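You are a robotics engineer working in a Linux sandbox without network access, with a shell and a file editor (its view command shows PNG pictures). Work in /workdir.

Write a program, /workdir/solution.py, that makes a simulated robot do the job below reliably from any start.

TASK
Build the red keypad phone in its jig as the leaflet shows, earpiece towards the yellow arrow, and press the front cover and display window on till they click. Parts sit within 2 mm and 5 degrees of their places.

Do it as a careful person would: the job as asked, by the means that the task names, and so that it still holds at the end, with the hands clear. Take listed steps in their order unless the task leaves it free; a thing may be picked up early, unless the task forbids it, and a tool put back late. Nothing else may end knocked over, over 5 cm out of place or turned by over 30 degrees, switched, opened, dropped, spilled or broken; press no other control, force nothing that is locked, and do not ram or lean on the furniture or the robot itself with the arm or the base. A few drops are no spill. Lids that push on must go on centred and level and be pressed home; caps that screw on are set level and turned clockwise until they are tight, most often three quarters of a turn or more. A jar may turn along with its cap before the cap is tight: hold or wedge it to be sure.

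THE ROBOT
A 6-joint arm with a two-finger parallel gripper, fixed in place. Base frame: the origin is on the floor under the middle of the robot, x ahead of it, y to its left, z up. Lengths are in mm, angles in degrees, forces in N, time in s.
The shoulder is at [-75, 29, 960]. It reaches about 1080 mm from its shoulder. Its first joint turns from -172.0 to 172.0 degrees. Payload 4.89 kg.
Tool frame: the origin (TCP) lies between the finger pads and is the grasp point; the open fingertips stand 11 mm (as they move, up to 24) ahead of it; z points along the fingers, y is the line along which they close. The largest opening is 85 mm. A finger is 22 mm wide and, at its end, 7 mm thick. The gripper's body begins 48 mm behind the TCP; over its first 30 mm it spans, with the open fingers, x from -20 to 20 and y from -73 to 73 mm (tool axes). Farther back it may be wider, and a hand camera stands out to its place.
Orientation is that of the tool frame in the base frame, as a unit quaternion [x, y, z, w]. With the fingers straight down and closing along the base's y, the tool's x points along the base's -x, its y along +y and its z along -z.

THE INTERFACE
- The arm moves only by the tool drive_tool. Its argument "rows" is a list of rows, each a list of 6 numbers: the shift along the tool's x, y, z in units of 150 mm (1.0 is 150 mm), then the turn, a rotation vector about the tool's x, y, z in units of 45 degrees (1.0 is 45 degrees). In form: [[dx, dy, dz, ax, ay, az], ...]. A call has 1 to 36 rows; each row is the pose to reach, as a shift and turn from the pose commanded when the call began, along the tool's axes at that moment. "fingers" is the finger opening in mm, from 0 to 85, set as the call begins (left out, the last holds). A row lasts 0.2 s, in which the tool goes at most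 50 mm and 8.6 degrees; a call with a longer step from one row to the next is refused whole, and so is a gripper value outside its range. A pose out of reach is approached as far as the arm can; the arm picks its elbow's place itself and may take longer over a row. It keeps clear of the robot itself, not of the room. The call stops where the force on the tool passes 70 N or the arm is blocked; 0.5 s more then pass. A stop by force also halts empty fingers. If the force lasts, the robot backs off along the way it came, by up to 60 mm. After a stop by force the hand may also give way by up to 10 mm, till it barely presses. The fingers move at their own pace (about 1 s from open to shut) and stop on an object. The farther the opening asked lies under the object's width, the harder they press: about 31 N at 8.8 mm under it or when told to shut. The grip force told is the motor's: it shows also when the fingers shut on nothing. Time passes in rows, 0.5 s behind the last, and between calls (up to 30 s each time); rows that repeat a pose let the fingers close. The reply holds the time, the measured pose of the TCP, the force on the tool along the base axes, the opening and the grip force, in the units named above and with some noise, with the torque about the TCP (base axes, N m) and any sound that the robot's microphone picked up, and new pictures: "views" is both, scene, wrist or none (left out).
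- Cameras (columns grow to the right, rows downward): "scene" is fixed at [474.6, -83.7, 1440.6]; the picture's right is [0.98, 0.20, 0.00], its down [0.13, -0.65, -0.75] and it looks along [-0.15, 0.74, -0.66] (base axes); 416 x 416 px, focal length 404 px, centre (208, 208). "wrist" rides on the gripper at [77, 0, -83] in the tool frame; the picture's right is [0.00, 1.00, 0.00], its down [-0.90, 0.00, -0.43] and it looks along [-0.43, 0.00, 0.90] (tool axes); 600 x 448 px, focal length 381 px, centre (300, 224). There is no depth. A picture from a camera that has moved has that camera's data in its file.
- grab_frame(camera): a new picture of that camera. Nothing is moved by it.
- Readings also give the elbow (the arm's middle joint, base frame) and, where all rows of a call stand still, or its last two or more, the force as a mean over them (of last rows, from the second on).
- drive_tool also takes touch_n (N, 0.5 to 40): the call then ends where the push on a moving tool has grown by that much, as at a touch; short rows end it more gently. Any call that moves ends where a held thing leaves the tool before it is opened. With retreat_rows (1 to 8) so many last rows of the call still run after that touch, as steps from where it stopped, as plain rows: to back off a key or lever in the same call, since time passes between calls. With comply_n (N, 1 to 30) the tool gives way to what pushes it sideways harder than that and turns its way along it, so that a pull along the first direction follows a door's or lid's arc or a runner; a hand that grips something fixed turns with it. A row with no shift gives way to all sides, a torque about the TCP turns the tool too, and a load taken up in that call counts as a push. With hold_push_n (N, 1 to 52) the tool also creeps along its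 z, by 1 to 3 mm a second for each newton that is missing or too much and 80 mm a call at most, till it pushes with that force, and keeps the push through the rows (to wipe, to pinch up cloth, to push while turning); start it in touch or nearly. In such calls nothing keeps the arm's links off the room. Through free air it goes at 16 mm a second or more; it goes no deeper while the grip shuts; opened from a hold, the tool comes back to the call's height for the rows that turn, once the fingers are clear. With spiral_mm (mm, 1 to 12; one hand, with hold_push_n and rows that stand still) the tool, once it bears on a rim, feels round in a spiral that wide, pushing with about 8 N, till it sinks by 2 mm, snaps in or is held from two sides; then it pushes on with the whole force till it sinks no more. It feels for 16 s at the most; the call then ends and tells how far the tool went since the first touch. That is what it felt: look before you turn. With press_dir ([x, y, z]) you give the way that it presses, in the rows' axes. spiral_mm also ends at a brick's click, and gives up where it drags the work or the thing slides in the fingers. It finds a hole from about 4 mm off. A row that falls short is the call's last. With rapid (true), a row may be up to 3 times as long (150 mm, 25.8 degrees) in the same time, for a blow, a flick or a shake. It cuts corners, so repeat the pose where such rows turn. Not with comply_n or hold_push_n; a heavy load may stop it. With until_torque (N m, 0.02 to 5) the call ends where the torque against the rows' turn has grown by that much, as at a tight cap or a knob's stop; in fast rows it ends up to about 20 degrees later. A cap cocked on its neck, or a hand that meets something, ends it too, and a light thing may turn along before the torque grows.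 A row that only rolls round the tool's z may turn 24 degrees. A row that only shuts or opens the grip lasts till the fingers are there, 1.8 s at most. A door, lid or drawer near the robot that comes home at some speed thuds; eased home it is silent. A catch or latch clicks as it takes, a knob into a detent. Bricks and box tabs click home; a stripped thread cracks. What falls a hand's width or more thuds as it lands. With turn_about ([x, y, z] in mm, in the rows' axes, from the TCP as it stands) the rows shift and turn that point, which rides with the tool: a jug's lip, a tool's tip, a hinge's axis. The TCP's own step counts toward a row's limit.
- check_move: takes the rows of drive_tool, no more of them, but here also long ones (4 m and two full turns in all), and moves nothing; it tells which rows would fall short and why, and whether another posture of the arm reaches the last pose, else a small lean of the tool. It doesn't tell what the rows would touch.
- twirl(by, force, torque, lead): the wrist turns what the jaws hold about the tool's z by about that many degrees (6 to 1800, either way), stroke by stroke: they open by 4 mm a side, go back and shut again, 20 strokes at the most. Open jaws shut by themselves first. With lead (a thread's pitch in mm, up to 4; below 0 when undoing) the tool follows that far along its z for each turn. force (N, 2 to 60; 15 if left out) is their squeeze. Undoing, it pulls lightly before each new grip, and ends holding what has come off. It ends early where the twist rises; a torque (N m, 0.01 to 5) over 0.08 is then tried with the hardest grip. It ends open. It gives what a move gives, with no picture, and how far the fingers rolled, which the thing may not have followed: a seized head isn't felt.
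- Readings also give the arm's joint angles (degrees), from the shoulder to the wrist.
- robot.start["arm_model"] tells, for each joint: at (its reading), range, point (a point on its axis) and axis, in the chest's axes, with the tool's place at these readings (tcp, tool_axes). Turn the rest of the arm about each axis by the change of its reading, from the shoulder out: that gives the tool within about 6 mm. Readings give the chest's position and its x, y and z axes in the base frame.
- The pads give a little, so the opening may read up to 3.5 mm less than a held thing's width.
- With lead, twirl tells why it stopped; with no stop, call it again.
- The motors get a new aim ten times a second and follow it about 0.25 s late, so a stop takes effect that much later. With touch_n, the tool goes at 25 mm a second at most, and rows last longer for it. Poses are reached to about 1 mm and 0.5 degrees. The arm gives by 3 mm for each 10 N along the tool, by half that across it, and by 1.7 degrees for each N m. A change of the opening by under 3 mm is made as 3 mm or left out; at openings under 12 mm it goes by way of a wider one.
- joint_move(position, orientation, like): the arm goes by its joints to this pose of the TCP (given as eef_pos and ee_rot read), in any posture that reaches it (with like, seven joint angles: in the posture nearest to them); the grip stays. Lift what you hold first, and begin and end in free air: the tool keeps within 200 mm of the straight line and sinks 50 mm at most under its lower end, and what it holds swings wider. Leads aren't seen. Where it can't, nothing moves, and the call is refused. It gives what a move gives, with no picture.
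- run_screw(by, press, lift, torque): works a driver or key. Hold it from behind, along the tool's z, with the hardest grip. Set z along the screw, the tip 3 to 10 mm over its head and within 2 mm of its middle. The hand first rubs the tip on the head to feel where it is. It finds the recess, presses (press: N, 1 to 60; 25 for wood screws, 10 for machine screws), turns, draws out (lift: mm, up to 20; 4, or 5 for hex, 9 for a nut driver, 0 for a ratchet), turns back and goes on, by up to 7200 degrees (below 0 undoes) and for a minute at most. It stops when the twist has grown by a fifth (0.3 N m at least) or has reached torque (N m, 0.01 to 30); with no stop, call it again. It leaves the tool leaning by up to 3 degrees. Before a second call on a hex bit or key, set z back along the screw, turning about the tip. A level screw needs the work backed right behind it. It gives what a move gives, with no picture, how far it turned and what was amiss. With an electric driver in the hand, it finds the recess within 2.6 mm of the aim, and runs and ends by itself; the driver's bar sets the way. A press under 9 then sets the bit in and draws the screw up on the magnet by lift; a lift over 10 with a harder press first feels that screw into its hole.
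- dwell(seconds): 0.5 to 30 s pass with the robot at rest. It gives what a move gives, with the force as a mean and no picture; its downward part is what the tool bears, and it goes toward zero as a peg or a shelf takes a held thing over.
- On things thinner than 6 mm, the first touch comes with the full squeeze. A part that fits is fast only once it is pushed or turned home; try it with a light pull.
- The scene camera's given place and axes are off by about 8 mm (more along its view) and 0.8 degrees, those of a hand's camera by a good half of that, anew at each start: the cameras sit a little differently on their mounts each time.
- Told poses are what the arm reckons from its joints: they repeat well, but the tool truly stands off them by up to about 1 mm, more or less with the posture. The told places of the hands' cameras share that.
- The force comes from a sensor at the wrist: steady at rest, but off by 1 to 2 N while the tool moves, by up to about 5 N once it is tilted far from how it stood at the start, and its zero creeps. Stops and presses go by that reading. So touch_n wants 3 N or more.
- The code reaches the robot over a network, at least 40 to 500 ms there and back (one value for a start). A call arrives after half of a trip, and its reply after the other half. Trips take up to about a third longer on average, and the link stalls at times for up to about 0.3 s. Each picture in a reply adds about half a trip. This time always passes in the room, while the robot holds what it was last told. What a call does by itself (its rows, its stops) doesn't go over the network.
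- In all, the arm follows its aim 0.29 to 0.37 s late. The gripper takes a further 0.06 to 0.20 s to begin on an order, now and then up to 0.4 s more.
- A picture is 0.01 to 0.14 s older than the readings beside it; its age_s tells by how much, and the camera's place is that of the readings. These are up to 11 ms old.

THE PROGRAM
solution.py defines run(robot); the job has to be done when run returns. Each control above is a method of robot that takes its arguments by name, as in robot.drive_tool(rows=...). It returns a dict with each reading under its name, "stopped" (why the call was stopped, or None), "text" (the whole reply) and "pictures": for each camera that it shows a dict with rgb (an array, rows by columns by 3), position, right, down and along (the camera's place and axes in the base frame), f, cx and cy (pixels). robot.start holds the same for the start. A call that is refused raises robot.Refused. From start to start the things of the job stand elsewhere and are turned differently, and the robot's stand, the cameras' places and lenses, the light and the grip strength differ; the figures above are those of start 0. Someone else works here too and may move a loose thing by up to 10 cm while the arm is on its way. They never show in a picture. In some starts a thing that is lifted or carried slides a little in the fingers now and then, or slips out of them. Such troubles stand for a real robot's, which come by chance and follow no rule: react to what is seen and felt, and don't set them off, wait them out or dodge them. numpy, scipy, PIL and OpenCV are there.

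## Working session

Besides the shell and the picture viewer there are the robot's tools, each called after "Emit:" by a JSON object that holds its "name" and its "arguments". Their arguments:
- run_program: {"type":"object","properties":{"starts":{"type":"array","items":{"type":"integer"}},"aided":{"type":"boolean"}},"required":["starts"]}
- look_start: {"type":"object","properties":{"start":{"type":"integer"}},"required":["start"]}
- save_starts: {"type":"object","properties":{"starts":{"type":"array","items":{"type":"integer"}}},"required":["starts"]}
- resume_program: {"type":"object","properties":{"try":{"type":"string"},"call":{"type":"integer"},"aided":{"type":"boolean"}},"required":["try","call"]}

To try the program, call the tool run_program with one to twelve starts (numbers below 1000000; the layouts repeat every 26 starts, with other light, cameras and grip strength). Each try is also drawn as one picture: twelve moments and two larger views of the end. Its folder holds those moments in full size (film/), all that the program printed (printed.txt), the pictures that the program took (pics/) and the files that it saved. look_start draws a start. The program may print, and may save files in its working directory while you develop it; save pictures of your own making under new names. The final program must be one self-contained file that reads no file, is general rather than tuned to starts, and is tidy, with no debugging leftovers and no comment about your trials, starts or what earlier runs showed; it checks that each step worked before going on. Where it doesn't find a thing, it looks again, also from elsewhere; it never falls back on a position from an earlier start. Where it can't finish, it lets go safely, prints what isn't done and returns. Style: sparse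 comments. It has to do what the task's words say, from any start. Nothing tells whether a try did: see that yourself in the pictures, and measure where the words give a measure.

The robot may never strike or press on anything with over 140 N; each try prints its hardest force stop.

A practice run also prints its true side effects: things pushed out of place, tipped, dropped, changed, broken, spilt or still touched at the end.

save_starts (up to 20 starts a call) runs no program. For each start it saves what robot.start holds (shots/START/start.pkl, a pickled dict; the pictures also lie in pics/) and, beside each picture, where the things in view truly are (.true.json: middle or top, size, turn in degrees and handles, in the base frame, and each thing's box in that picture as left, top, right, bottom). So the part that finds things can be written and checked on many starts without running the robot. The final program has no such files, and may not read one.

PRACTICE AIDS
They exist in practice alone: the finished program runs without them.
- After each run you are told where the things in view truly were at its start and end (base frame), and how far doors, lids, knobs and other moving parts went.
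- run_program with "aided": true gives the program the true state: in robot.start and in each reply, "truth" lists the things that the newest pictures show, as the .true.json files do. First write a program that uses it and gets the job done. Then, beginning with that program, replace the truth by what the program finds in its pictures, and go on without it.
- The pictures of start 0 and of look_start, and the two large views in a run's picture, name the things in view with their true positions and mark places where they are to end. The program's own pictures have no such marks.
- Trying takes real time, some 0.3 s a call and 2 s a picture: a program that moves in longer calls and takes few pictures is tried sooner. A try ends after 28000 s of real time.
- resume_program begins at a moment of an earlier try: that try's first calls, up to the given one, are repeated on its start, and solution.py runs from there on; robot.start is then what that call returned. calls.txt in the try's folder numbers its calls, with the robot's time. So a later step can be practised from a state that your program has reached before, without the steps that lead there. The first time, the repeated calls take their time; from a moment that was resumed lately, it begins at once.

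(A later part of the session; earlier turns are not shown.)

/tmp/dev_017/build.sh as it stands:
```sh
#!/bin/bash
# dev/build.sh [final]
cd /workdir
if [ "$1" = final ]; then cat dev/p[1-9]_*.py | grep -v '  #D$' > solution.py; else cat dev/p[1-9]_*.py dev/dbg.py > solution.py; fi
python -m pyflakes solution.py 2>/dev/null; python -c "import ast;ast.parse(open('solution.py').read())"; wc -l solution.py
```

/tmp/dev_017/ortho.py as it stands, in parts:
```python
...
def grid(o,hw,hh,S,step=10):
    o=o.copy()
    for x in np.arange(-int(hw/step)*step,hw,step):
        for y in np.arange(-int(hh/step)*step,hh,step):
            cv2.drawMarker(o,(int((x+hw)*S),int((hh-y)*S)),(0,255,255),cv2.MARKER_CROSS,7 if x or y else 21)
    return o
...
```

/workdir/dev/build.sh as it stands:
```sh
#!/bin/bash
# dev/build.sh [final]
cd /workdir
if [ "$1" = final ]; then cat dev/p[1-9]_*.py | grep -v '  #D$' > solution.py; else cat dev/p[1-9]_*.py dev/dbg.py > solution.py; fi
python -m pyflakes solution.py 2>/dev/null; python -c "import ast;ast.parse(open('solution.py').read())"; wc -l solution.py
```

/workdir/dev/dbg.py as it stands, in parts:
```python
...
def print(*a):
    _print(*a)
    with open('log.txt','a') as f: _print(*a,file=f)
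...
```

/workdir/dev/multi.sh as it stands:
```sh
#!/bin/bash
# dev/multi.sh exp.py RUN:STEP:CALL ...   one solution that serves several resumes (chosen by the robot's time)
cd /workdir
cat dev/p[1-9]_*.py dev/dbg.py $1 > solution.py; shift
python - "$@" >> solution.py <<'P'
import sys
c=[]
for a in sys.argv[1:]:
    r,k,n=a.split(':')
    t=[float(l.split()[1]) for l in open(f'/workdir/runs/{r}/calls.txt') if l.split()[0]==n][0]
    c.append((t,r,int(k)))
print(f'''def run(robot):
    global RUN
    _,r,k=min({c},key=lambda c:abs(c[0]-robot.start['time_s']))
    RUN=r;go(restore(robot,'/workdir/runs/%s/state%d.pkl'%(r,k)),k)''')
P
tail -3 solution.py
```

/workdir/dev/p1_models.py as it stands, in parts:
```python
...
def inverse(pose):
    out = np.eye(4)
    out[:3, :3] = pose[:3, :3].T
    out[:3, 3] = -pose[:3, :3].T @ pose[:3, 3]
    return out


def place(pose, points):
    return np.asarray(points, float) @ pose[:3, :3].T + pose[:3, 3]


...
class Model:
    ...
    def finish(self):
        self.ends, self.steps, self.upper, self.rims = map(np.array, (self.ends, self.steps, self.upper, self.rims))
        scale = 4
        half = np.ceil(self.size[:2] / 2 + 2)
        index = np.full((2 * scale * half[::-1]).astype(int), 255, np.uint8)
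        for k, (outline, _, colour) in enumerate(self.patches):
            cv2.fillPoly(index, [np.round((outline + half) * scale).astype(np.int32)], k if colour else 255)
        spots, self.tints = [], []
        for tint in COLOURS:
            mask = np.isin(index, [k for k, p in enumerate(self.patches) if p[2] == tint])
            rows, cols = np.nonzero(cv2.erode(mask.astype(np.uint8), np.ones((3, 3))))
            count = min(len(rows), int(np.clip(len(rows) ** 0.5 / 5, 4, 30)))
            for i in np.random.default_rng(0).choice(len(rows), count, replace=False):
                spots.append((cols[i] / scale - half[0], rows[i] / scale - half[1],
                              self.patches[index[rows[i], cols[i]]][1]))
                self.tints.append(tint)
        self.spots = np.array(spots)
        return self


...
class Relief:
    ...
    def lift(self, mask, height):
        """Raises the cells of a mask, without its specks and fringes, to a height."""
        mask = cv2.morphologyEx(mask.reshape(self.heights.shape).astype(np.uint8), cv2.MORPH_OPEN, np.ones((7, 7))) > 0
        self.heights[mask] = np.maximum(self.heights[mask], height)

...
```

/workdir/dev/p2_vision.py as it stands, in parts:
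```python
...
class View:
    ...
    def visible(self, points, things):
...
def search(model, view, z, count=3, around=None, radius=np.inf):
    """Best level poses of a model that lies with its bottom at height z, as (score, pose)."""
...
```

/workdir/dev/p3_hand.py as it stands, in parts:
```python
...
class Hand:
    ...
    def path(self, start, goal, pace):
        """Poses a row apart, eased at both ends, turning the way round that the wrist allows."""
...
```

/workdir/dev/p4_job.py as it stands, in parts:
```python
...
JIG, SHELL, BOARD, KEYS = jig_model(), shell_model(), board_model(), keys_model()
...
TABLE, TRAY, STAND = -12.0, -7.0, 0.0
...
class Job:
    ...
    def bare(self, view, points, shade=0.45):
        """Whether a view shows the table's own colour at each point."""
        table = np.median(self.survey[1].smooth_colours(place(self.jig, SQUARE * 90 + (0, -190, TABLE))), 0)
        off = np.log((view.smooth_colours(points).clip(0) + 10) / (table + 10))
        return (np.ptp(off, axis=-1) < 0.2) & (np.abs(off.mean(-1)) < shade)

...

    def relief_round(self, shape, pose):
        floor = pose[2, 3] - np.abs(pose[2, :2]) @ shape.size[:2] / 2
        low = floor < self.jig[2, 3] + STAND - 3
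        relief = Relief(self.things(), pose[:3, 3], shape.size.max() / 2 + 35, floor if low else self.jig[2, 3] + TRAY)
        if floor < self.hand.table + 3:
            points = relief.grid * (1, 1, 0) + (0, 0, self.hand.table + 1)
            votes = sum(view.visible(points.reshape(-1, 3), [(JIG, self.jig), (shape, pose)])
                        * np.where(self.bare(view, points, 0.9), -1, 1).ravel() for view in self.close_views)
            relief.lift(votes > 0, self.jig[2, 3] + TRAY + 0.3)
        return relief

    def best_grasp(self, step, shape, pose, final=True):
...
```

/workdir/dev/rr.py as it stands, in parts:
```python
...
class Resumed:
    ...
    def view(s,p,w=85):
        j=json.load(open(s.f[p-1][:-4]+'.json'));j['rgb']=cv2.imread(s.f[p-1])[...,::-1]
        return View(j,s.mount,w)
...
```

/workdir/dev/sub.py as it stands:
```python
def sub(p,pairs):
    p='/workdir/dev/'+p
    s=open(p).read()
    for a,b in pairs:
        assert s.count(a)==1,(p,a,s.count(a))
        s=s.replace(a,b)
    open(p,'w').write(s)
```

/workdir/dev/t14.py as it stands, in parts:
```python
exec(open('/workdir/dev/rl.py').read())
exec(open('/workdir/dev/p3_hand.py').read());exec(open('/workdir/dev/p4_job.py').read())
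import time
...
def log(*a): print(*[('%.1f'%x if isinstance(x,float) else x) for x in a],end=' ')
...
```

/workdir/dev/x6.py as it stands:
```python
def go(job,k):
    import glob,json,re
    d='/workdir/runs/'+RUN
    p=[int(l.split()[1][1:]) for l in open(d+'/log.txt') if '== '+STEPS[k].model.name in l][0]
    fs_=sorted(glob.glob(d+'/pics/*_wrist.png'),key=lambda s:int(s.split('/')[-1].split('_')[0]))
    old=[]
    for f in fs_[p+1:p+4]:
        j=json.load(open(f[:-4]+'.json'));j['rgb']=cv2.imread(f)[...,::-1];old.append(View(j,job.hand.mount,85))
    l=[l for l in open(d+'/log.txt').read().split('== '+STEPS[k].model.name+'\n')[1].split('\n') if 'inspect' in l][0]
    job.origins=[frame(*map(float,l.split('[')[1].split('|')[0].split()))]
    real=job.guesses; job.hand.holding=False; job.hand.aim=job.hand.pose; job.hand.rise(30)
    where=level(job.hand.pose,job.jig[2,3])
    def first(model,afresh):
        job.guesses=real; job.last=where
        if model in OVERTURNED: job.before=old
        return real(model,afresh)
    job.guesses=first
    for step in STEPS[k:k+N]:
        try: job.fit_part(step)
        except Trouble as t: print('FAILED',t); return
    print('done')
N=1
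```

View /tmp/a.png

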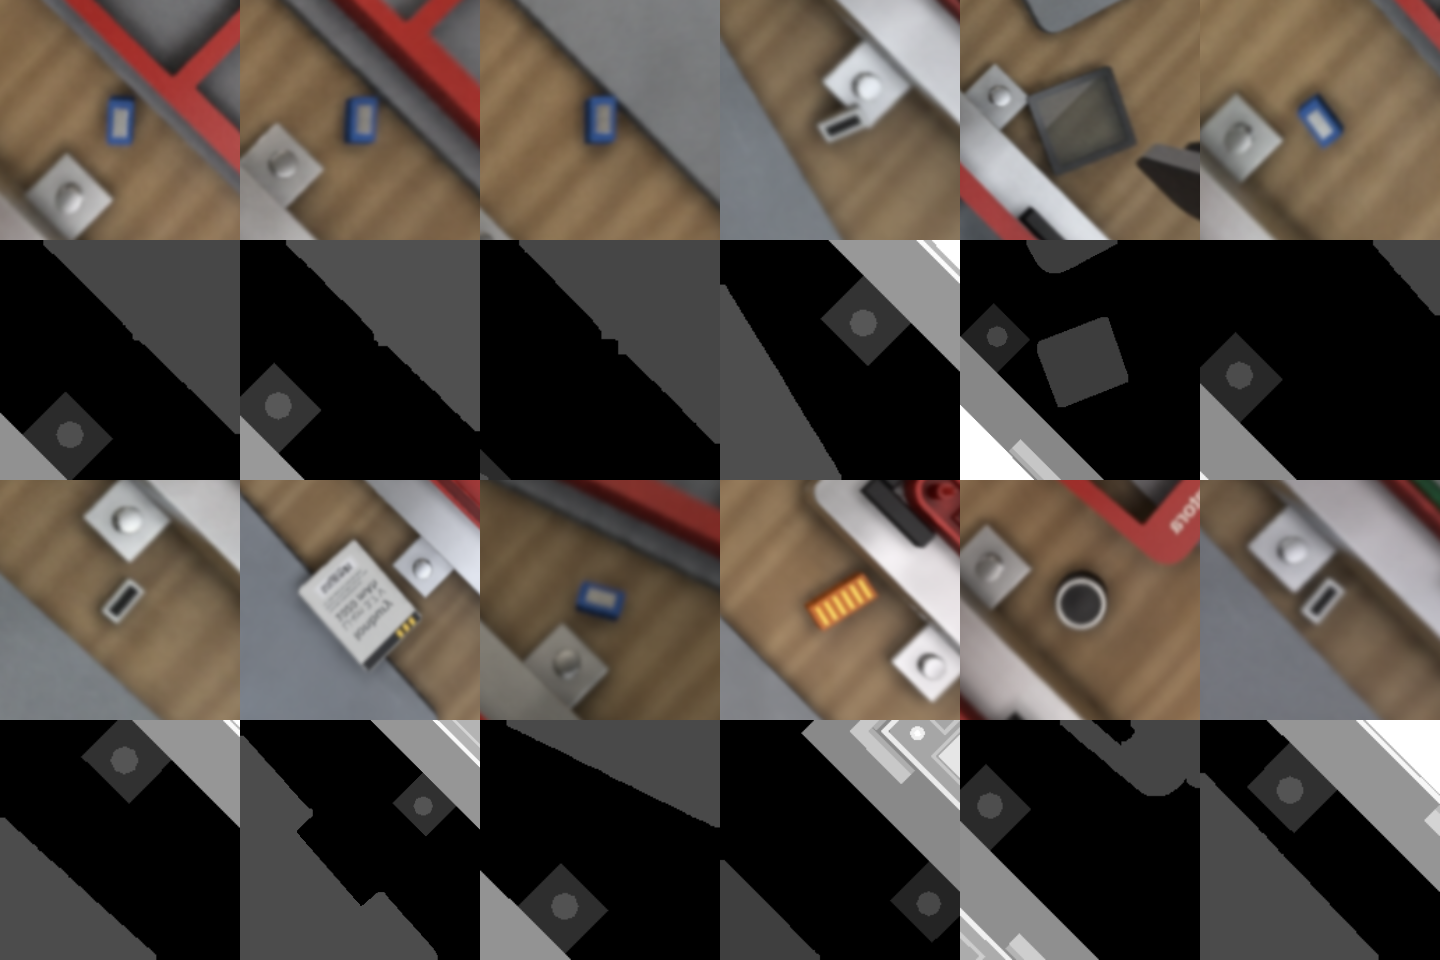

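```bash
cd /workdir && cat > /tmp/e.py <<'E'
exec(open('dev/sub.py').read())
s=open('dev/p4_job.py').read()
a=s.index("        if floor < self.hand.table + 3:");b=s.index("        return relief\n")
s=s[:a]+"""        if floor < self.hand.table + 3:
            relief.lift(self.covered(relief.grid[..., :2], shape, pose), self.jig[2, 3] + TRAY + 0.3)
"""+s[b:]
s=s.replace("    def relief_round(self",'''    def covered(self, grid, shape, pose):
        """Where the close views show a parts board, or anything else, on the table beside a part."""
        points = np.dstack([grid, np.full(grid.shape[:2], self.hand.table + 1)])
        votes = sum(view.visible(points.reshape(-1, 3), [(JIG, self.jig), (shape, pose)]).reshape(grid.shape[:2])
                    * np.where(self.bare(view, points, 0.9), -1, 1) for view in self.close_views)
        return (votes > 0) & (np.abs(place(inverse(pose), points)[..., :2]) > shape.size[:2] / 2 + 1).any(-1)

    def relief_round(self''')
open('dev/p4_job.py','w').write(s)
sub('p1_models.py',[("mask.reshape(self.heights.shape).astype","mask.astype")])
E
python /tmp/e.py; python - <<'P' > /tmp/cases.txt
import sys,re,glob
for r in sorted(glob.glob('/workdir/runs/039_start*')+glob.glob('/workdir/runs/033_start*')+glob.glob('/workdir/runs/023_start*')):
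    k=-1;L=open(r+'/log.txt').read().split('\n')
    for i,l in enumerate(L):
        if ' == ' in l: k+=1;n=0
        if 'inspect' in l:
            n+=1
            m=re.search(r' p(\d+) .*q([\d.]+) \[(.*?)\] (\S+)',l)
            x,y,z=map(float,m[3].split())
            if z<-9 and float(m[2])>=.25 and (k==0 and n==1 or y<-125 and m[4]=='None') and 'grasp' in L[i+1]: print('%s:%d:%s'%(r.split('/')[-1],k,m[1]),L[i+1].split('grasp')[1])
P
wc -l /tmp/cases.txt; cat /tmp/cases.txt | head -36; python dev/t17.py $(cut -d' ' -f1 /tmp/cases.txt | head -36) | paste - -; python -c "
import cv2;a=cv2.imread('/tmp/a.png');cv2.imwrite('/tmp/a.png',cv2.resize(np.hstack([a[:1440],a[1440:2880]]) if (np:=__import__('numpy')) and a.shape[0]>=2880 else a,None,fx=.5,fy=.5,interpolation=cv2.INTER_AREA))"
```

```text
0 /tmp/cases.txtTraceback (most recent call last):
  File "<stdin>", line 3, in <module>
FileNotFoundError: [Errno 2] No such file or directory: '/workdir/runs/023_start13/log.txt'
Traceback (most recent call last):
  File "/workdir/dev/t17.py", line 28, in <module>
    cv2.imwrite('/tmp/a.png',np.vstack([np.hstack(ims[i:i+6]) for i in range(0,len(ims),6)]))
                             ~~~~~~~~~^^^^^^^^^^^^^^^^^^^^^^^^^^^^^^^^^^^^^^^^^^^^^^^^^^^^^^
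ValueError: need at least one array to concatenate
```

View /tmp/a.png

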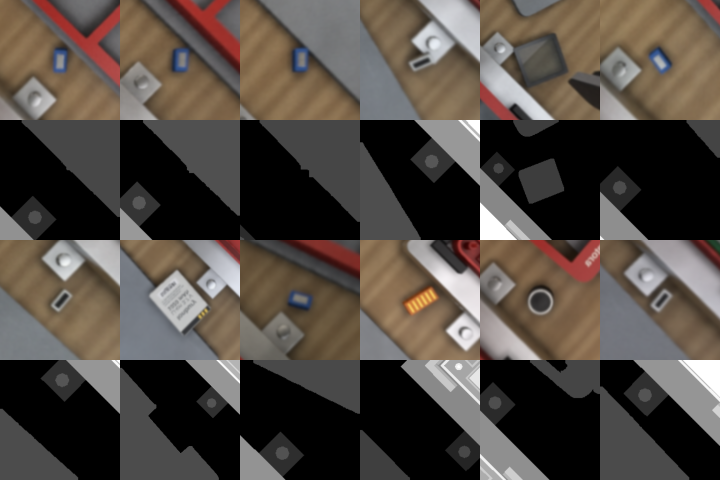

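```bash
cd /workdir && python - <<'P' > /tmp/cases.txt
import sys,re,glob,os
for r in sorted(glob.glob('/workdir/runs/039_start*')+glob.glob('/workdir/runs/033_start*')+glob.glob('/workdir/runs/024_start*')):
    if not os.path.exists(r+'/log.txt'): continue
    k=-1;L=open(r+'/log.txt').read().split('\n')
    for i,l in enumerate(L):
        if ' == ' in l: k+=1;n=0
        if 'inspect' in l:
            n+=1
            m=re.search(r' p(\d+) .*q([\d.]+) \[(.*?)\] (\S+)',l)
            x,y,z=map(float,m[3].split())
            if z<-9 and float(m[2])>=.25 and (k==0 and n==1 or y<-125 and m[4]=='None') and 'grasp' in L[i+1]: print('%s:%d:%s'%(r.split('/')[-1],k,m[1]),L[i+1].split('grasp')[1])
P
wc -l /tmp/cases.txt; cat /tmp/cases.txt | head -36; python dev/t17.py $(cut -d' ' -f1 /tmp/cases.txt | head -36) | paste - -; python -c "
import cv2,numpy as np;a=cv2.imread('/tmp/a.png');cv2.imwrite('/tmp/a.png',cv2.resize(np.hstack([a[:1440],a[1440:2880]]) if a.shape[0]>=2880 else a,None,fx=.5,fy=.5,interpolation=cv2.INTER_AREA))"
```

```text
51 /tmp/cases.txt
033_start27:1:32  m4.93 [  0.    0.  -22.5] yaw 0.00 52 0 True 11 3.40
033_start27:1:41  m4.91 [  0.71   0.   -22.67] yaw -0.00 52 -2 True 11 3.40
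033_start27:2:58  m5.01 [  0.   0. -26.] yaw 0.00 11 0 True 11 3.80
033_start27:2:67  m5.01 [  0.   0. -26.] yaw 0.00 11 0 True 11 3.80
033_start27:3:88  m4.90 [  1.     0.   -26.08] yaw 180.00 20 0 True 11 3.40
033_start27:4:129  m4.86 [ -2.5    0.   -26.32] yaw 180.00 16 0 True 11 3.40
033_start27:7:169  m4.71 [  0.    -2.1  -25.53] yaw -90.00 16 -4 True 11 3.00
033_start27:7:178  m4.71 [  0.    -2.1  -25.53] yaw -90.00 16 -4 True 11 3.00
033_start31:0:14  m5.25 [  0.    0.  -22.8] yaw -90.00 54 0 True 11 5.00
033_start31:1:28  m4.93 [  0.    0.  -22.5] yaw 0.00 52 0 True 11 3.40
033_start31:3:67  m4.90 [  1.     0.   -26.08] yaw 180.00 20 0 True 11 3.40
033_start31:4:89  m4.86 [ -2.5    0.   -26.32] yaw 180.00 16 0 True 11 3.40
033_start34:0:19  m5.25 [  0.    0.  -22.8] yaw -90.00 54 0 True 11 5.00
033_start34:1:34  m4.93 [  0.    0.  -22.5] yaw 0.00 52 0 True 11 3.40
033_start34:2:73  m5.01 [  0.   0. -26.] yaw 0.00 11 0 True 11 3.80
033_start34:4:117  m4.85 [ -2.5    0.   -26.32] yaw 180.00 16 0 True 11 3.40
033_start37:3:81  m4.90 [  1.     0.   -26.08] yaw 180.00 20 0 True 11 3.40
033_start37:4:102  m4.85 [ -2.5    0.   -26.32] yaw 180.00 16 0 True 11 3.40
033_start40:0:24  m5.25 [  0.    0.  -22.8] yaw -90.00 54 0 True 11 5.00
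033_start40:1:42  m4.93 [  0.    0.  -22.5] yaw 0.00 52 0 True 11 3.40
033_start40:2:67  m5.01 [  0.   0. -26.] yaw 0.00 11 0 True 11 3.80
033_start40:4:105  m4.86 [ -2.5    0.   -26.32] yaw 180.00 16 0 True 11 3.40
033_start40:7:152  m4.74 [  0.    -3.8  -25.22] yaw -90.00 16 0 True 11 3.00
033_start48:0:14  m5.25 [  0.    0.  -22.8] yaw -90.00 54 0 True 11 5.00
033_start48:1:32  m4.91 [ -0.71   0.   -22.67] yaw 0.00 52 2 True 11 3.40
033_start48:1:41  m4.93 [  0.    0.  -22.5] yaw 0.00 52 0 True 11 3.40
033_start48:7:135  m4.74 [  0.    -3.8  -25.22] yaw -90.00 16 0 True 11 3.00
033_start48:9:159  m5.25 [  0.    0.  -23.5] yaw -90.00 54 0 True 11 5.00
039_start28:0:19  [  0.    0.  -22.8] yaw -90.00 54 0 True 11 5.00 5.25
039_start28:1:33  [  0.    0.  -22.5] yaw 0.00 52 0 True 11 3.40 4.93
039_start28:1:46  [ -0.71   0.   -22.67] yaw 0.00 52 2 True 11 3.40 4.91
039_start28:2:63  [  0.   0. -26.] yaw 0.00 11 0 True 11 3.80 5.01
039_start28:2:72  [  0.   0. -26.] yaw 0.00 11 0 True 11 3.80 5.01
039_start28:7:163  [  0.    -2.1  -25.53] yaw -90.00 16 -4 True 11 3.00 4.71
039_start29:0:14  [  0.    0.  -22.8] yaw -90.00 54 0 True 11 5.00 5.25
039_start29:1:28  [  0.    0.  -22.5] yaw 0.00 52 0 True 11 3.40 4.93
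033_start27:1:32 1.248504176	  grasp [  0.    0.  -22.5] yaw 0.0 52 0 True 11 3.4 4.9 
033_start27:1:41 1.2795701740000007	  grasp [  0.    0.  -22.5] yaw 0.0 52 0 True 11 3.4 4.9 
033_start27:2:58 0.7758422190000003	  grasp [  0.   0. -26.] yaw 0.0 11 0 True 11 3.8 5.0 
033_start27:2:67 0.7427810739999998	  grasp [  0.   0. -26.] yaw 0.0 11 0 True 11 3.8 5.0 
033_start27:3:88 0.9008360809999996	  grasp [  1.    0.  -26.1] yaw 180.0 20 0 True 11 3.4 4.9 
033_start27:4:129 0.7157108030000003	  grasp [ -2.5   0.  -26.3] yaw 180.0 16 0 True 11 3.4 4.9 
033_start27:7:169 0.8768891270000019	  grasp [  0.   -2.1 -25.5] yaw -90.0 16 -4 True 11 3.0 4.7 
033_start27:7:178 1.076013876000001	  grasp [  0.   -2.1 -25.5] yaw -90.0 16 -4 True 11 3.0 4.7 
033_start31:0:14 7.540740003	  grasp [  0.    0.  -22.8] yaw -90.0 54 0 True 11 5.0 5.2 
033_start31:1:28 1.7084929250000016	  grasp [  0.    0.  -22.5] yaw 0.0 52 0 True 11 3.4 4.9 
033_start31:3:67 0.8157705899999996	  grasp [  1.    0.  -26.1] yaw 180.0 20 0 True 11 3.4 4.9 
033_start31:4:89 1.026187194000002	  grasp [ -2.5   0.  -26.3] yaw 180.0 16 0 True 11 3.4 4.9 
033_start34:0:19 7.910121912000001	  grasp [  0.    0.  -22.8] yaw -90.0 54 0 True 11 5.0 5.2 
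033_start34:1:34 1.3722677670000039	  grasp [  0.    0.  -22.5] yaw 0.0 52 0 True 11 3.4 4.9 
033_start34:2:73 0.9791136429999909	  grasp [  0.   0. -26.] yaw 0.0 11 0 True 11 3.8 5.0 
033_start34:4:117 0.8025602109999994	  grasp [ -2.5   0.  -26.3] yaw 180.0 16 0 True 11 3.4 4.9 
033_start37:3:81 0.8733135270000076	  grasp [  1.    0.  -26.1] yaw 180.0 20 0 True 11 3.4 4.9 
033_start37:4:102 0.6473123109999932	  grasp [ -2.5   0.  -26.3] yaw 180.0 16 0 True 11 3.4 4.9 
033_start40:0:24 6.553467742999999	  grasp [  0.    0.  -22.8] yaw -90.0 54 0 True 11 5.0 5.2 
033_start40:1:42 1.1993506539999998	  grasp [  0.    0.  -22.5] yaw 0.0 52 0 True 11 3.4 4.9 
033_start40:2:67 0.744658453999989	  grasp [  0.   0. -26.] yaw 0.0 11 0 True 11 3.8 5.0 
033_start40:4:105 0.6108581450000088	  grasp [ -2.5   0.  -26.3] yaw 180.0 16 0 True 11 3.4 4.9 
033_start40:7:152 0.7191415120000073	  grasp [  0.   -3.8 -25.2] yaw -90.0 16 0 True 11 3.2 4.8 
033_start48:0:14 6.327361339999996	  grasp [  0.    0.  -22.8] yaw -90.0 54 0 True 11 5.0 5.2 
033_start48:1:32 1.2125484099999966	  grasp [  0.    0.  -22.5] yaw 0.0 52 0 True 11 3.4 4.9 
033_start48:1:41 1.192642320999994	  grasp [  0.    0.  -22.5] yaw 0.0 52 0 True 11 3.4 4.9 
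033_start48:7:135 0.6125977760000012	  grasp [  0.   -3.8 -25.2] yaw -90.0 16 0 True 11 3.0 4.7 
033_start48:9:159 4.48899495900001	  grasp [  0.    0.  -23.5] yaw -90.0 54 0 True 11 5.0 5.2 
039_start28:0:19 6.005184829000001	  grasp [  0.    0.  -22.8] yaw -90.0 54 0 True 11 5.0 5.2 
039_start28:1:33 1.197213746000017	  grasp [  0.    0.  -22.5] yaw 0.0 52 0 True 11 3.4 4.9 
039_start28:1:46 1.4709402569999952	  grasp [  0.    0.  -22.5] yaw 0.0 52 0 True 11 3.4 4.9 
039_start28:2:63 0.7126426780000088	  grasp [  0.   0. -26.] yaw 0.0 11 0 True 11 3.8 5.0 
039_start28:2:72 0.7128608959999951	  grasp [  0.   0. -26.] yaw 0.0 11 0 True 11 3.8 5.0 
039_start28:7:163 0.6043266700000061	  grasp [  0.   -2.1 -25.5] yaw -90.0 16 -4 True 11 3.0 4.7 
039_start29:0:14 5.551867437999988	  grasp [  0.    0.  -22.8] yaw -90.0 54 0 True 11 5.0 5.2 
039_start29:1:28 1.1261346490000221	  grasp [  0.    0.  -22.5] yaw 0.0 52 0 True 11 3.4 4.9 
```

View /tmp/a.png

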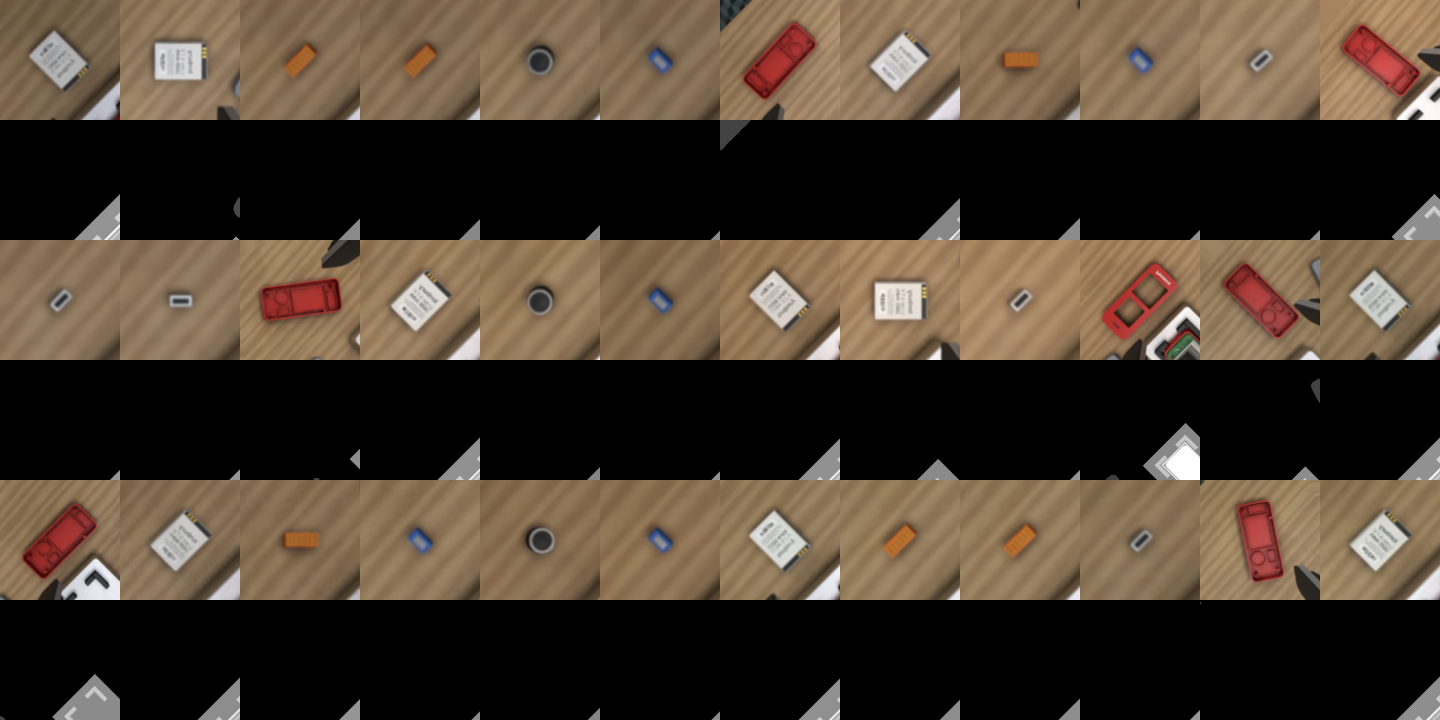

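```bash
cd /workdir && dev/multi.sh dev/x6.py 039_start32:4:218
```

```text
    global RUN
    _,r,k=min([(441.6, '039_start32', 4)],key=lambda c:abs(c[0]-robot.start['time_s']))
    RUN=r;go(restore(robot,'/workdir/runs/%s/state%d.pkl'%(r,k)),k)
```

Emit:
{"name": "resume_program", "arguments": {"try": "039_start32", "call": 218}}

```text
start 32: the program ran to its end; ended at 538 s after 54 calls; force stops 0; side effects: none; picture: runs/040_start32/film.png
truly, at the start (base frame, mm): red back shell middle [285.0, 569.0, 749.0], turned 5.0 degrees; small white battery middle [239.0, 835.0, 755.0], turned -40.0 degrees; round loudspeaker middle [631.0, 424.0, 755.0], turned -45.0 degrees; orange aerial block middle [191.0, 778.0, 755.0], turned -40.0 degrees; blue shaker motor middle [596.0, 388.0, 755.0], turned -45.0 degrees; long green circuit board middle [269.0, 758.0, 754.0], turned -40.0 degrees; small display middle [555.0, 444.0, 754.0], turned -45.0 degrees; rubber key mat middle [614.0, 502.0, 756.0], turned -45.0 degrees; red front cover middle [528.0, 528.0, 749.0], turned -45.0 degrees; display window middle [677.0, 462.0, 754.0], turned -45.0 degrees
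truly, at the end (base frame, mm): red back shell middle [431.0, 629.0, 758.0], turned -45.0 degrees; small white battery middle [420.0, 619.0, 757.0], turned -45.0 degrees; round loudspeaker middle [445.0, 656.0, 757.0], turned -51.0 degrees; orange aerial block middle [398.0, 590.0, 757.0], turned -45.0 degrees; blue shaker motor middle [461.0, 640.0, 757.0], turned -45.0 degrees; small display middle [555.0, 444.0, 754.0], turned -45.0 degrees; rubber key mat middle [614.0, 502.0, 756.0], turned -45.0 degrees; red front cover middle [528.0, 528.0, 749.0], turned -45.0 degrees; display window middle [677.0, 462.0, 754.0], turned -45.0 degrees; keypad phone leaflet middle [601.0, 805.0, 873.0], turned -55.0 degrees; right phone parts board middle [582.0, 480.0, 746.0], turned -45.0 degrees; left phone parts board middle [275.0, 753.0, 746.0], turned -40.0 degrees; green swab tube middle [115.0, 853.0, 777.0], turned -45.0 degrees; white spray pump middle [137.0, 921.0, 758.0], turned -45.0 degrees
done
```

```bash
cd /workdir && mkdir -p dev/bak4 && cp dev/p*.py dev/bak4/ && dev/build.sh final; awk 'length>120' solution.py; dev/build.sh; cat dev/x5.py >> solution.py
```

```text
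1562 solution.py
1638 solution.py
```

Emit:
{"name": "run_program", "arguments": {"starts": [36,38,39,41,42,43,44,45]}}

```text
start 36: the program ran to its end; ended at 811 s after 387 calls; force stops 0; side effects: none; picture: runs/041_start36/film.png
truly, at the start (base frame, mm): red back shell middle [384.0, 394.0, 746.0], turned -31.0 degrees; small white battery middle [222.0, 790.0, 755.0], turned -34.0 degrees; round loudspeaker middle [620.0, 434.0, 755.0], turned -45.0 degrees; orange aerial block middle [180.0, 728.0, 755.0], turned -34.0 degrees; blue shaker motor middle [585.0, 398.0, 755.0], turned -45.0 degrees; long green circuit board middle [260.0, 716.0, 754.0], turned -34.0 degrees; small display middle [544.0, 453.0, 754.0], turned -45.0 degrees; silver earpiece middle [160.0, 699.0, 754.0], turned -34.0 degrees; rubber key mat middle [602.0, 512.0, 756.0], turned -45.0 degrees; red front cover middle [500.0, 536.0, 749.0], turned 145.0 degrees; display window middle [666.0, 473.0, 754.0], turned -45.0 degrees; left phone parts board middle [266.0, 712.0, 746.0], turned -34.0 degrees; green swab tube middle [115.0, 854.0, 777.0], turned -45.0 degrees; blue pump cap middle [176.0, 881.0, 753.0], turned -45.0 degrees; short dust brush middle [72.0, 890.0, 782.0], turned -45.0 degrees; white spray pump middle [137.0, 921.0, 758.0], turned -45.0 degrees
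truly, at the end (base frame, mm): red back shell middle [431.0, 629.0, 758.0], turned -45.0 degrees; small white battery middle [421.0, 619.0, 757.0], turned -45.0 degrees; round loudspeaker middle [445.0, 656.0, 757.0], turned -37.0 degrees; orange aerial block middle [398.0, 590.0, 757.0], turned -44.0 degrees; blue shaker motor middle [526.0, 569.0, 748.0], turned 128.0 degrees; long green circuit board middle [260.0, 716.0, 754.0], turned -34.0 degrees; small display middle [544.0, 454.0, 754.0], turned -45.0 degrees; silver earpiece middle [160.0, 699.0, 754.0], turned -34.0 degrees; rubber key mat middle [602.0, 512.0, 756.0], turned -45.0 degrees; red front cover middle [367.0, 495.0, 744.0], turned 45.0 degrees; display window middle [666.0, 473.0, 754.0], turned -45.0 degrees; left phone parts board middle [266.0, 712.0, 746.0], turned -34.0 degrees; green swab tube middle [115.0, 854.0, 777.0], turned -45.0 degrees; blue pump cap middle [176.0, 881.0, 753.0], turned -45.0 degrees; short dust brush middle [72.0, 890.0, 782.0], turned -45.0 degrees; white spray pump middle [137.0, 921.0, 758.0], turned -45.0 degrees
back shell: it slipped on purpose
aerial block: it slipped on purpose
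loudspeaker: it slipped on purpose
loudspeaker: it slipped out of the fingers
shaker motor: it slipped on purpose
Stopped: the shaker motor could not be fitted. Not fitted: shaker motor, circuit board, display, earpiece, key mat, front cover, display window.

start 38: the program ran to its end; ended at 1860 s after 774 calls; force stops 0; side effects: none; picture: runs/041_start38/film.png
truly, at the start (base frame, mm): red back shell middle [361.0, 630.0, 746.0], turned 61.0 degrees; small white battery middle [184.0, 921.0, 755.0], turned -29.0 degrees; round loudspeaker middle [620.0, 586.0, 755.0], turned -43.0 degrees; orange aerial block middle [148.0, 855.0, 755.0], turned -29.0 degrees; blue shaker motor middle [586.0, 550.0, 755.0], turned -43.0 degrees; long green circuit board middle [229.0, 850.0, 754.0], turned -29.0 degrees; small display middle [542.0, 603.0, 754.0], turned -43.0 degrees; silver earpiece middle [131.0, 824.0, 754.0], turned -29.0 degrees; rubber key mat middle [599.0, 664.0, 756.0], turned -43.0 degrees; red front cover middle [511.0, 686.0, 749.0], turned -43.0 degrees; display window middle [664.0, 627.0, 754.0], turned -43.0 degrees
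truly, at the end (base frame, mm): red back shell middle [432.0, 771.0, 758.0], turned -45.0 degrees; small white battery middle [422.0, 761.0, 757.0], turned -45.0 degrees; round loudspeaker middle [446.0, 798.0, 757.0], turned -37.0 degrees; orange aerial block middle [399.0, 731.0, 757.0], turned -45.0 degrees; long green circuit board middle [229.0, 850.0, 754.0], turned -29.0 degrees; silver earpiece middle [131.0, 824.0, 754.0], turned -29.0 degrees; red front cover middle [261.0, 602.0, 744.0], turned 45.0 degrees; display window middle [664.0, 627.0, 754.0], turned -43.0 degrees; left phone parts board middle [235.0, 847.0, 746.0], turned -29.0 degrees; green swab tube middle [115.0, 995.0, 777.0], turned -45.0 degrees; blue pump cap middle [177.0, 1022.0, 753.0], turned -45.0 degrees; short dust brush middle [72.0, 1031.0, 782.0], turned -45.0 degrees; white spray pump middle [137.0, 1062.0, 758.0], turned -45.0 degrees; square cleaner bottle middle [90.0, 1101.0, 785.0], turned -45.0 degrees; keypad phone leaflet middle [608.0, 967.0, 873.0], turned -57.0 degrees; pink tray middle [279.0, 1220.0, 750.0], turned -45.0 degrees
aerial block: it slipped on purpose
aerial block: it is no longer where it was seen
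aerial block: it is no longer where it was seen
aerial block: it is no longer where it was seen
loudspeaker: it slipped on purpose
loudspeaker: the fingers missed it
loudspeaker: the fingers missed it
shaker motor: it slipped on purpose
shaker motor: something is in the way of the fingers
Stopped: the shaker motor could not be fitted. Not fitted: shaker motor, circuit board, display, earpiece, key mat, front cover, display window.

start 39: the program ran to its end; ended at 949 s after 530 calls; force stops 0; side effects: none; picture: runs/041_start39/film.png
truly, at the start (base frame, mm): red back shell middle [416.0, 738.0, 751.0], turned 128.0 degrees; small white battery middle [288.0, 828.0, 755.0], turned -35.0 degrees; round loudspeaker middle [635.0, 337.0, 755.0], turned -60.0 degrees; orange aerial block middle [244.0, 767.0, 755.0], turned -35.0 degrees; blue shaker motor middle [591.0, 312.0, 755.0], turned -60.0 degrees; long green circuit board middle [324.0, 754.0, 754.0], turned -35.0 degrees; small display middle [566.0, 376.0, 754.0], turned -60.0 degrees; silver earpiece middle [224.0, 739.0, 754.0], turned -35.0 degrees; rubber key mat middle [638.0, 417.0, 756.0], turned -60.0 degrees; red front cover middle [562.0, 464.0, 749.0], turned -60.0 degrees; display window middle [689.0, 362.0, 754.0], turned -60.0 degrees; left phone parts board middle [330.0, 750.0, 746.0], turned -35.0 degrees; green swab tube middle [186.0, 853.0, 777.0], turned -45.0 degrees
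truly, at the end (base frame, mm): red back shell middle [502.0, 630.0, 758.0], turned -45.0 degrees; small display middle [519.0, 647.0, 764.0], turned -45.0 degrees; rubber key mat middle [486.0, 614.0, 766.0], turned -45.0 degrees; red front cover middle [502.0, 630.0, 764.0], turned -45.0 degrees; display window middle [519.0, 647.0, 769.0], turned -45.0 degrees; keypad phone leaflet middle [601.0, 873.0, 873.0], turned -49.0 degrees; left phone parts board middle [330.0, 750.0, 746.0], turned -35.0 degrees; right phone parts board middle [602.0, 404.0, 746.0], turned -60.0 degrees; blue pump cap middle [247.0, 881.0, 753.0], turned -45.0 degrees; green swab tube middle [186.0, 853.0, 777.0], turned -45.0 degrees; white spray pump middle [208.0, 921.0, 758.0], turned -45.0 degrees
back shell: it slipped on purpose
battery: it slipped on purpose
aerial block: it slipped on purpose
loudspeaker: it slipped on purpose
shaker motor: it slipped on purpose
display: it slipped on purpose
earpiece: it slipped on purpose
key mat: it slipped on purpose
front cover: it is no longer where it was seen
display window: it slipped on purpose
The phone is built.

start 41: the program ran to its end; ended at 1584 s after 654 calls; force stops 0; side effects: none; picture: runs/041_start41/film.png
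truly, at the start (base frame, mm): red back shell middle [184.0, 617.0, 751.0], turned -74.0 degrees; small white battery middle [183.0, 823.0, 755.0], turned -57.0 degrees; round loudspeaker middle [505.0, 418.0, 755.0], turned -15.0 degrees; orange aerial block middle [121.0, 781.0, 755.0], turned -57.0 degrees; blue shaker motor middle [492.0, 369.0, 755.0], turned -15.0 degrees; long green circuit board middle [190.0, 740.0, 754.0], turned -57.0 degrees; small display middle [429.0, 397.0, 754.0], turned -15.0 degrees; silver earpiece middle [91.0, 762.0, 754.0], turned -57.0 degrees; rubber key mat middle [450.0, 477.0, 756.0], turned -15.0 degrees; red front cover middle [363.0, 456.0, 749.0], turned -15.0 degrees; display window middle [525.0, 474.0, 754.0], turned -15.0 degrees; right phone parts board middle [434.0, 442.0, 746.0], turned -15.0 degrees; left phone parts board middle [194.0, 734.0, 746.0], turned -57.0 degrees
truly, at the end (base frame, mm): red back shell middle [396.0, 666.0, 758.0], turned -45.0 degrees; small display middle [412.0, 682.0, 764.0], turned -45.0 degrees; rubber key mat middle [379.0, 649.0, 766.0], turned -44.0 degrees; red front cover middle [396.0, 666.0, 764.0], turned -45.0 degrees; display window middle [412.0, 682.0, 769.0], turned -45.0 degrees; keypad phone leaflet middle [600.0, 805.0, 873.0], turned -54.0 degrees; left phone parts board middle [194.0, 734.0, 746.0], turned -57.0 degrees; right phone parts board middle [434.0, 442.0, 746.0], turned -15.0 degrees; blue pump cap middle [141.0, 916.0, 753.0], turned -45.0 degrees; green swab tube middle [80.0, 889.0, 777.0], turned -45.0 degrees; white spray pump middle [101.0, 956.0, 758.0], turned -45.0 degrees
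back shell: it slipped on purpose
aerial block: it slipped out of the fingers
loudspeaker: it slipped on purpose
shaker motor: it slipped on purpose
earpiece: it slipped on purpose
display window: it slipped on purpose
The phone is built.

start 42: the program ran to its end; ended at 1301 s after 731 calls; force stops 0; side effects: none; picture: runs/041_start42/film.png
truly, at the start (base frame, mm): red back shell middle [224.0, 753.0, 746.0], turned 36.0 degrees; small white battery middle [348.0, 930.0, 755.0], turned -48.0 degrees; round loudspeaker middle [688.0, 495.0, 755.0], turned -46.0 degrees; orange aerial block middle [293.0, 880.0, 755.0], turned -48.0 degrees; blue shaker motor middle [652.0, 460.0, 755.0], turned -46.0 degrees; long green circuit board middle [368.0, 849.0, 754.0], turned -48.0 degrees; small display middle [612.0, 516.0, 754.0], turned -46.0 degrees; rubber key mat middle [671.0, 574.0, 756.0], turned -46.0 degrees; red front cover middle [585.0, 600.0, 749.0], turned -46.0 degrees; display window middle [734.0, 533.0, 754.0], turned -46.0 degrees; left phone parts board middle [372.0, 844.0, 746.0], turned -48.0 degrees; right phone parts board middle [639.0, 552.0, 746.0], turned -46.0 degrees
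truly, at the end (base frame, mm): red back shell middle [502.0, 700.0, 758.0], turned -45.0 degrees; long green circuit board middle [502.0, 701.0, 762.0], turned -45.0 degrees; small display middle [519.0, 717.0, 764.0], turned -45.0 degrees; rubber key mat middle [485.0, 684.0, 766.0], turned -45.0 degrees; red front cover middle [502.0, 700.0, 764.0], turned -45.0 degrees; display window middle [519.0, 717.0, 769.0], turned -45.0 degrees; keypad phone leaflet middle [644.0, 917.0, 873.0], turned -36.0 degrees; left phone parts board middle [372.0, 844.0, 746.0], turned -48.0 degrees; right phone parts board middle [639.0, 552.0, 746.0], turned -46.0 degrees; blue pump cap middle [247.0, 952.0, 753.0], turned -45.0 degrees; green swab tube middle [186.0, 924.0, 777.0], turned -45.0 degrees; white spray pump middle [208.0, 991.0, 758.0], turned -45.0 degrees
battery: it slipped on purpose
aerial block: it slipped on purpose
loudspeaker: it slipped on purpose
shaker motor: it slipped on purpose
circuit board: it slipped on purpose
display: it slipped on purpose
earpiece: it slipped on purpose
display window: it slipped on purpose
The phone is built.

start 43: the program ran to its end; ended at 1161 s after 632 calls; force stops 0; side effects: none; picture: runs/041_start43/film.png
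truly, at the start (base frame, mm): red back shell middle [310.0, 736.0, 749.0], turned 21.0 degrees; small white battery middle [284.0, 950.0, 755.0], turned -30.0 degrees; round loudspeaker middle [622.0, 514.0, 755.0], turned -33.0 degrees; orange aerial block middle [246.0, 885.0, 755.0], turned -30.0 degrees; blue shaker motor middle [594.0, 472.0, 755.0], turned -33.0 degrees; long green circuit board middle [327.0, 879.0, 754.0], turned -30.0 degrees; small display middle [543.0, 518.0, 754.0], turned -33.0 degrees; rubber key mat middle [589.0, 587.0, 756.0], turned -33.0 degrees; red front cover middle [499.0, 595.0, 749.0], turned -33.0 degrees; display window middle [659.0, 561.0, 754.0], turned -33.0 degrees
truly, at the end (base frame, mm): red back shell middle [502.0, 771.0, 758.0], turned -45.0 degrees; small display middle [518.0, 787.0, 764.0], turned -46.0 degrees; rubber key mat middle [485.0, 755.0, 766.0], turned -46.0 degrees; red front cover middle [502.0, 771.0, 764.0], turned -46.0 degrees; display window middle [519.0, 787.0, 769.0], turned -46.0 degrees; keypad phone leaflet middle [668.0, 972.0, 873.0], turned -51.0 degrees; left phone parts board middle [333.0, 875.0, 746.0], turned -30.0 degrees; right phone parts board middle [562.0, 559.0, 746.0], turned -33.0 degrees; green swab tube middle [186.0, 995.0, 777.0], turned -45.0 degrees
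aerial block: it slipped on purpose
loudspeaker: it slipped on purpose
shaker motor: it slipped on purpose
circuit board: it slipped on purpose
earpiece: it slipped on purpose
front cover: it slipped on purpose
display window: it slipped on purpose
display window: the fingers missed it
The phone is built.

start 44: the program ran to its end; ended at 1470 s after 726 calls; force stops 0; side effects: none; picture: runs/041_start44/film.png
truly, at the start (base frame, mm): red back shell middle [384.0, 577.0, 746.0], turned -125.0 degrees; small white battery middle [316.0, 920.0, 755.0], turned -43.0 degrees; round loudspeaker middle [698.0, 460.0, 755.0], turned -42.0 degrees; orange aerial block middle [265.0, 865.0, 755.0], turned -43.0 degrees; blue shaker motor middle [664.0, 423.0, 755.0], turned -42.0 degrees; long green circuit board middle [343.0, 841.0, 754.0], turned -43.0 degrees; small display middle [620.0, 476.0, 754.0], turned -42.0 degrees; silver earpiece middle [241.0, 839.0, 754.0], turned -43.0 degrees; rubber key mat middle [676.0, 537.0, 756.0], turned -42.0 degrees; red front cover middle [589.0, 559.0, 749.0], turned -42.0 degrees; display window middle [742.0, 501.0, 754.0], turned -42.0 degrees; green swab tube middle [186.0, 924.0, 777.0], turned -45.0 degrees; short dust brush middle [143.0, 960.0, 782.0], turned -45.0 degrees
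truly, at the end (base frame, mm): red back shell middle [502.0, 700.0, 758.0], turned -45.0 degrees; small display middle [519.0, 717.0, 764.0], turned -45.0 degrees; rubber key mat middle [486.0, 684.0, 766.0], turned -45.0 degrees; red front cover middle [502.0, 700.0, 764.0], turned -45.0 degrees; display window middle [519.0, 716.0, 769.0], turned -44.0 degrees; keypad phone leaflet middle [646.0, 885.0, 873.0], turned -38.0 degrees; left phone parts board middle [348.0, 836.0, 746.0], turned -43.0 degrees; right phone parts board middle [645.0, 514.0, 746.0], turned -42.0 degrees; green swab tube middle [186.0, 924.0, 777.0], turned -45.0 degrees
aerial block: it slipped on purpose
loudspeaker: it slipped on purpose
shaker motor: it slipped on purpose
earpiece: it slipped on purpose
key mat: it slipped out of the fingers
front cover: it slipped on purpose
display window: it slipped on purpose
The phone is built.

start 45: the program ran to its end; ended at 1330 s after 635 calls; force stops 0; side effects: none; picture: runs/041_start45/film.png
truly, at the start (base frame, mm): red back shell middle [66.0, 694.0, 746.0], turned 52.0 degrees; small white battery middle [248.0, 937.0, 755.0], turned -43.0 degrees; round loudspeaker middle [550.0, 442.0, 755.0], turned -73.0 degrees; orange aerial block middle [197.0, 882.0, 755.0], turned -43.0 degrees; blue shaker motor middle [502.0, 427.0, 755.0], turned -73.0 degrees; long green circuit board middle [275.0, 858.0, 754.0], turned -43.0 degrees; small display middle [492.0, 494.0, 754.0], turned -73.0 degrees; silver earpiece middle [174.0, 856.0, 754.0], turned -43.0 degrees; rubber key mat middle [571.0, 519.0, 756.0], turned -73.0 degrees; red front cover middle [506.0, 582.0, 749.0], turned -73.0 degrees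; display window middle [609.0, 455.0, 754.0], turned -73.0 degrees; right phone parts board middle [532.0, 515.0, 746.0], turned -73.0 degrees
truly, at the end (base frame, mm): red back shell middle [432.0, 701.0, 758.0], turned -45.0 degrees; small display middle [448.0, 717.0, 764.0], turned -45.0 degrees; rubber key mat middle [415.0, 684.0, 766.0], turned -45.0 degrees; red front cover middle [432.0, 701.0, 764.0], turned -45.0 degrees; display window middle [448.0, 717.0, 769.0], turned -44.0 degrees; keypad phone leaflet middle [592.0, 868.0, 873.0], turned -51.0 degrees; left phone parts board middle [280.0, 853.0, 746.0], turned -43.0 degrees; right phone parts board middle [532.0, 515.0, 746.0], turned -73.0 degrees; blue pump cap middle [177.0, 952.0, 753.0], turned -45.0 degrees; green swab tube middle [115.0, 924.0, 777.0], turned -45.0 degrees; white spray pump middle [137.0, 991.0, 758.0], turned -45.0 degrees
aerial block: it slipped on purpose
loudspeaker: it slipped on purpose
shaker motor: it slipped on purpose
display: it slipped on purpose
display: it slipped out of the fingers
earpiece: it slipped on purpose
earpiece: it slipped out of the fingers
key mat: it slipped on purpose
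display window: it slipped on purpose
The phone is built.
```

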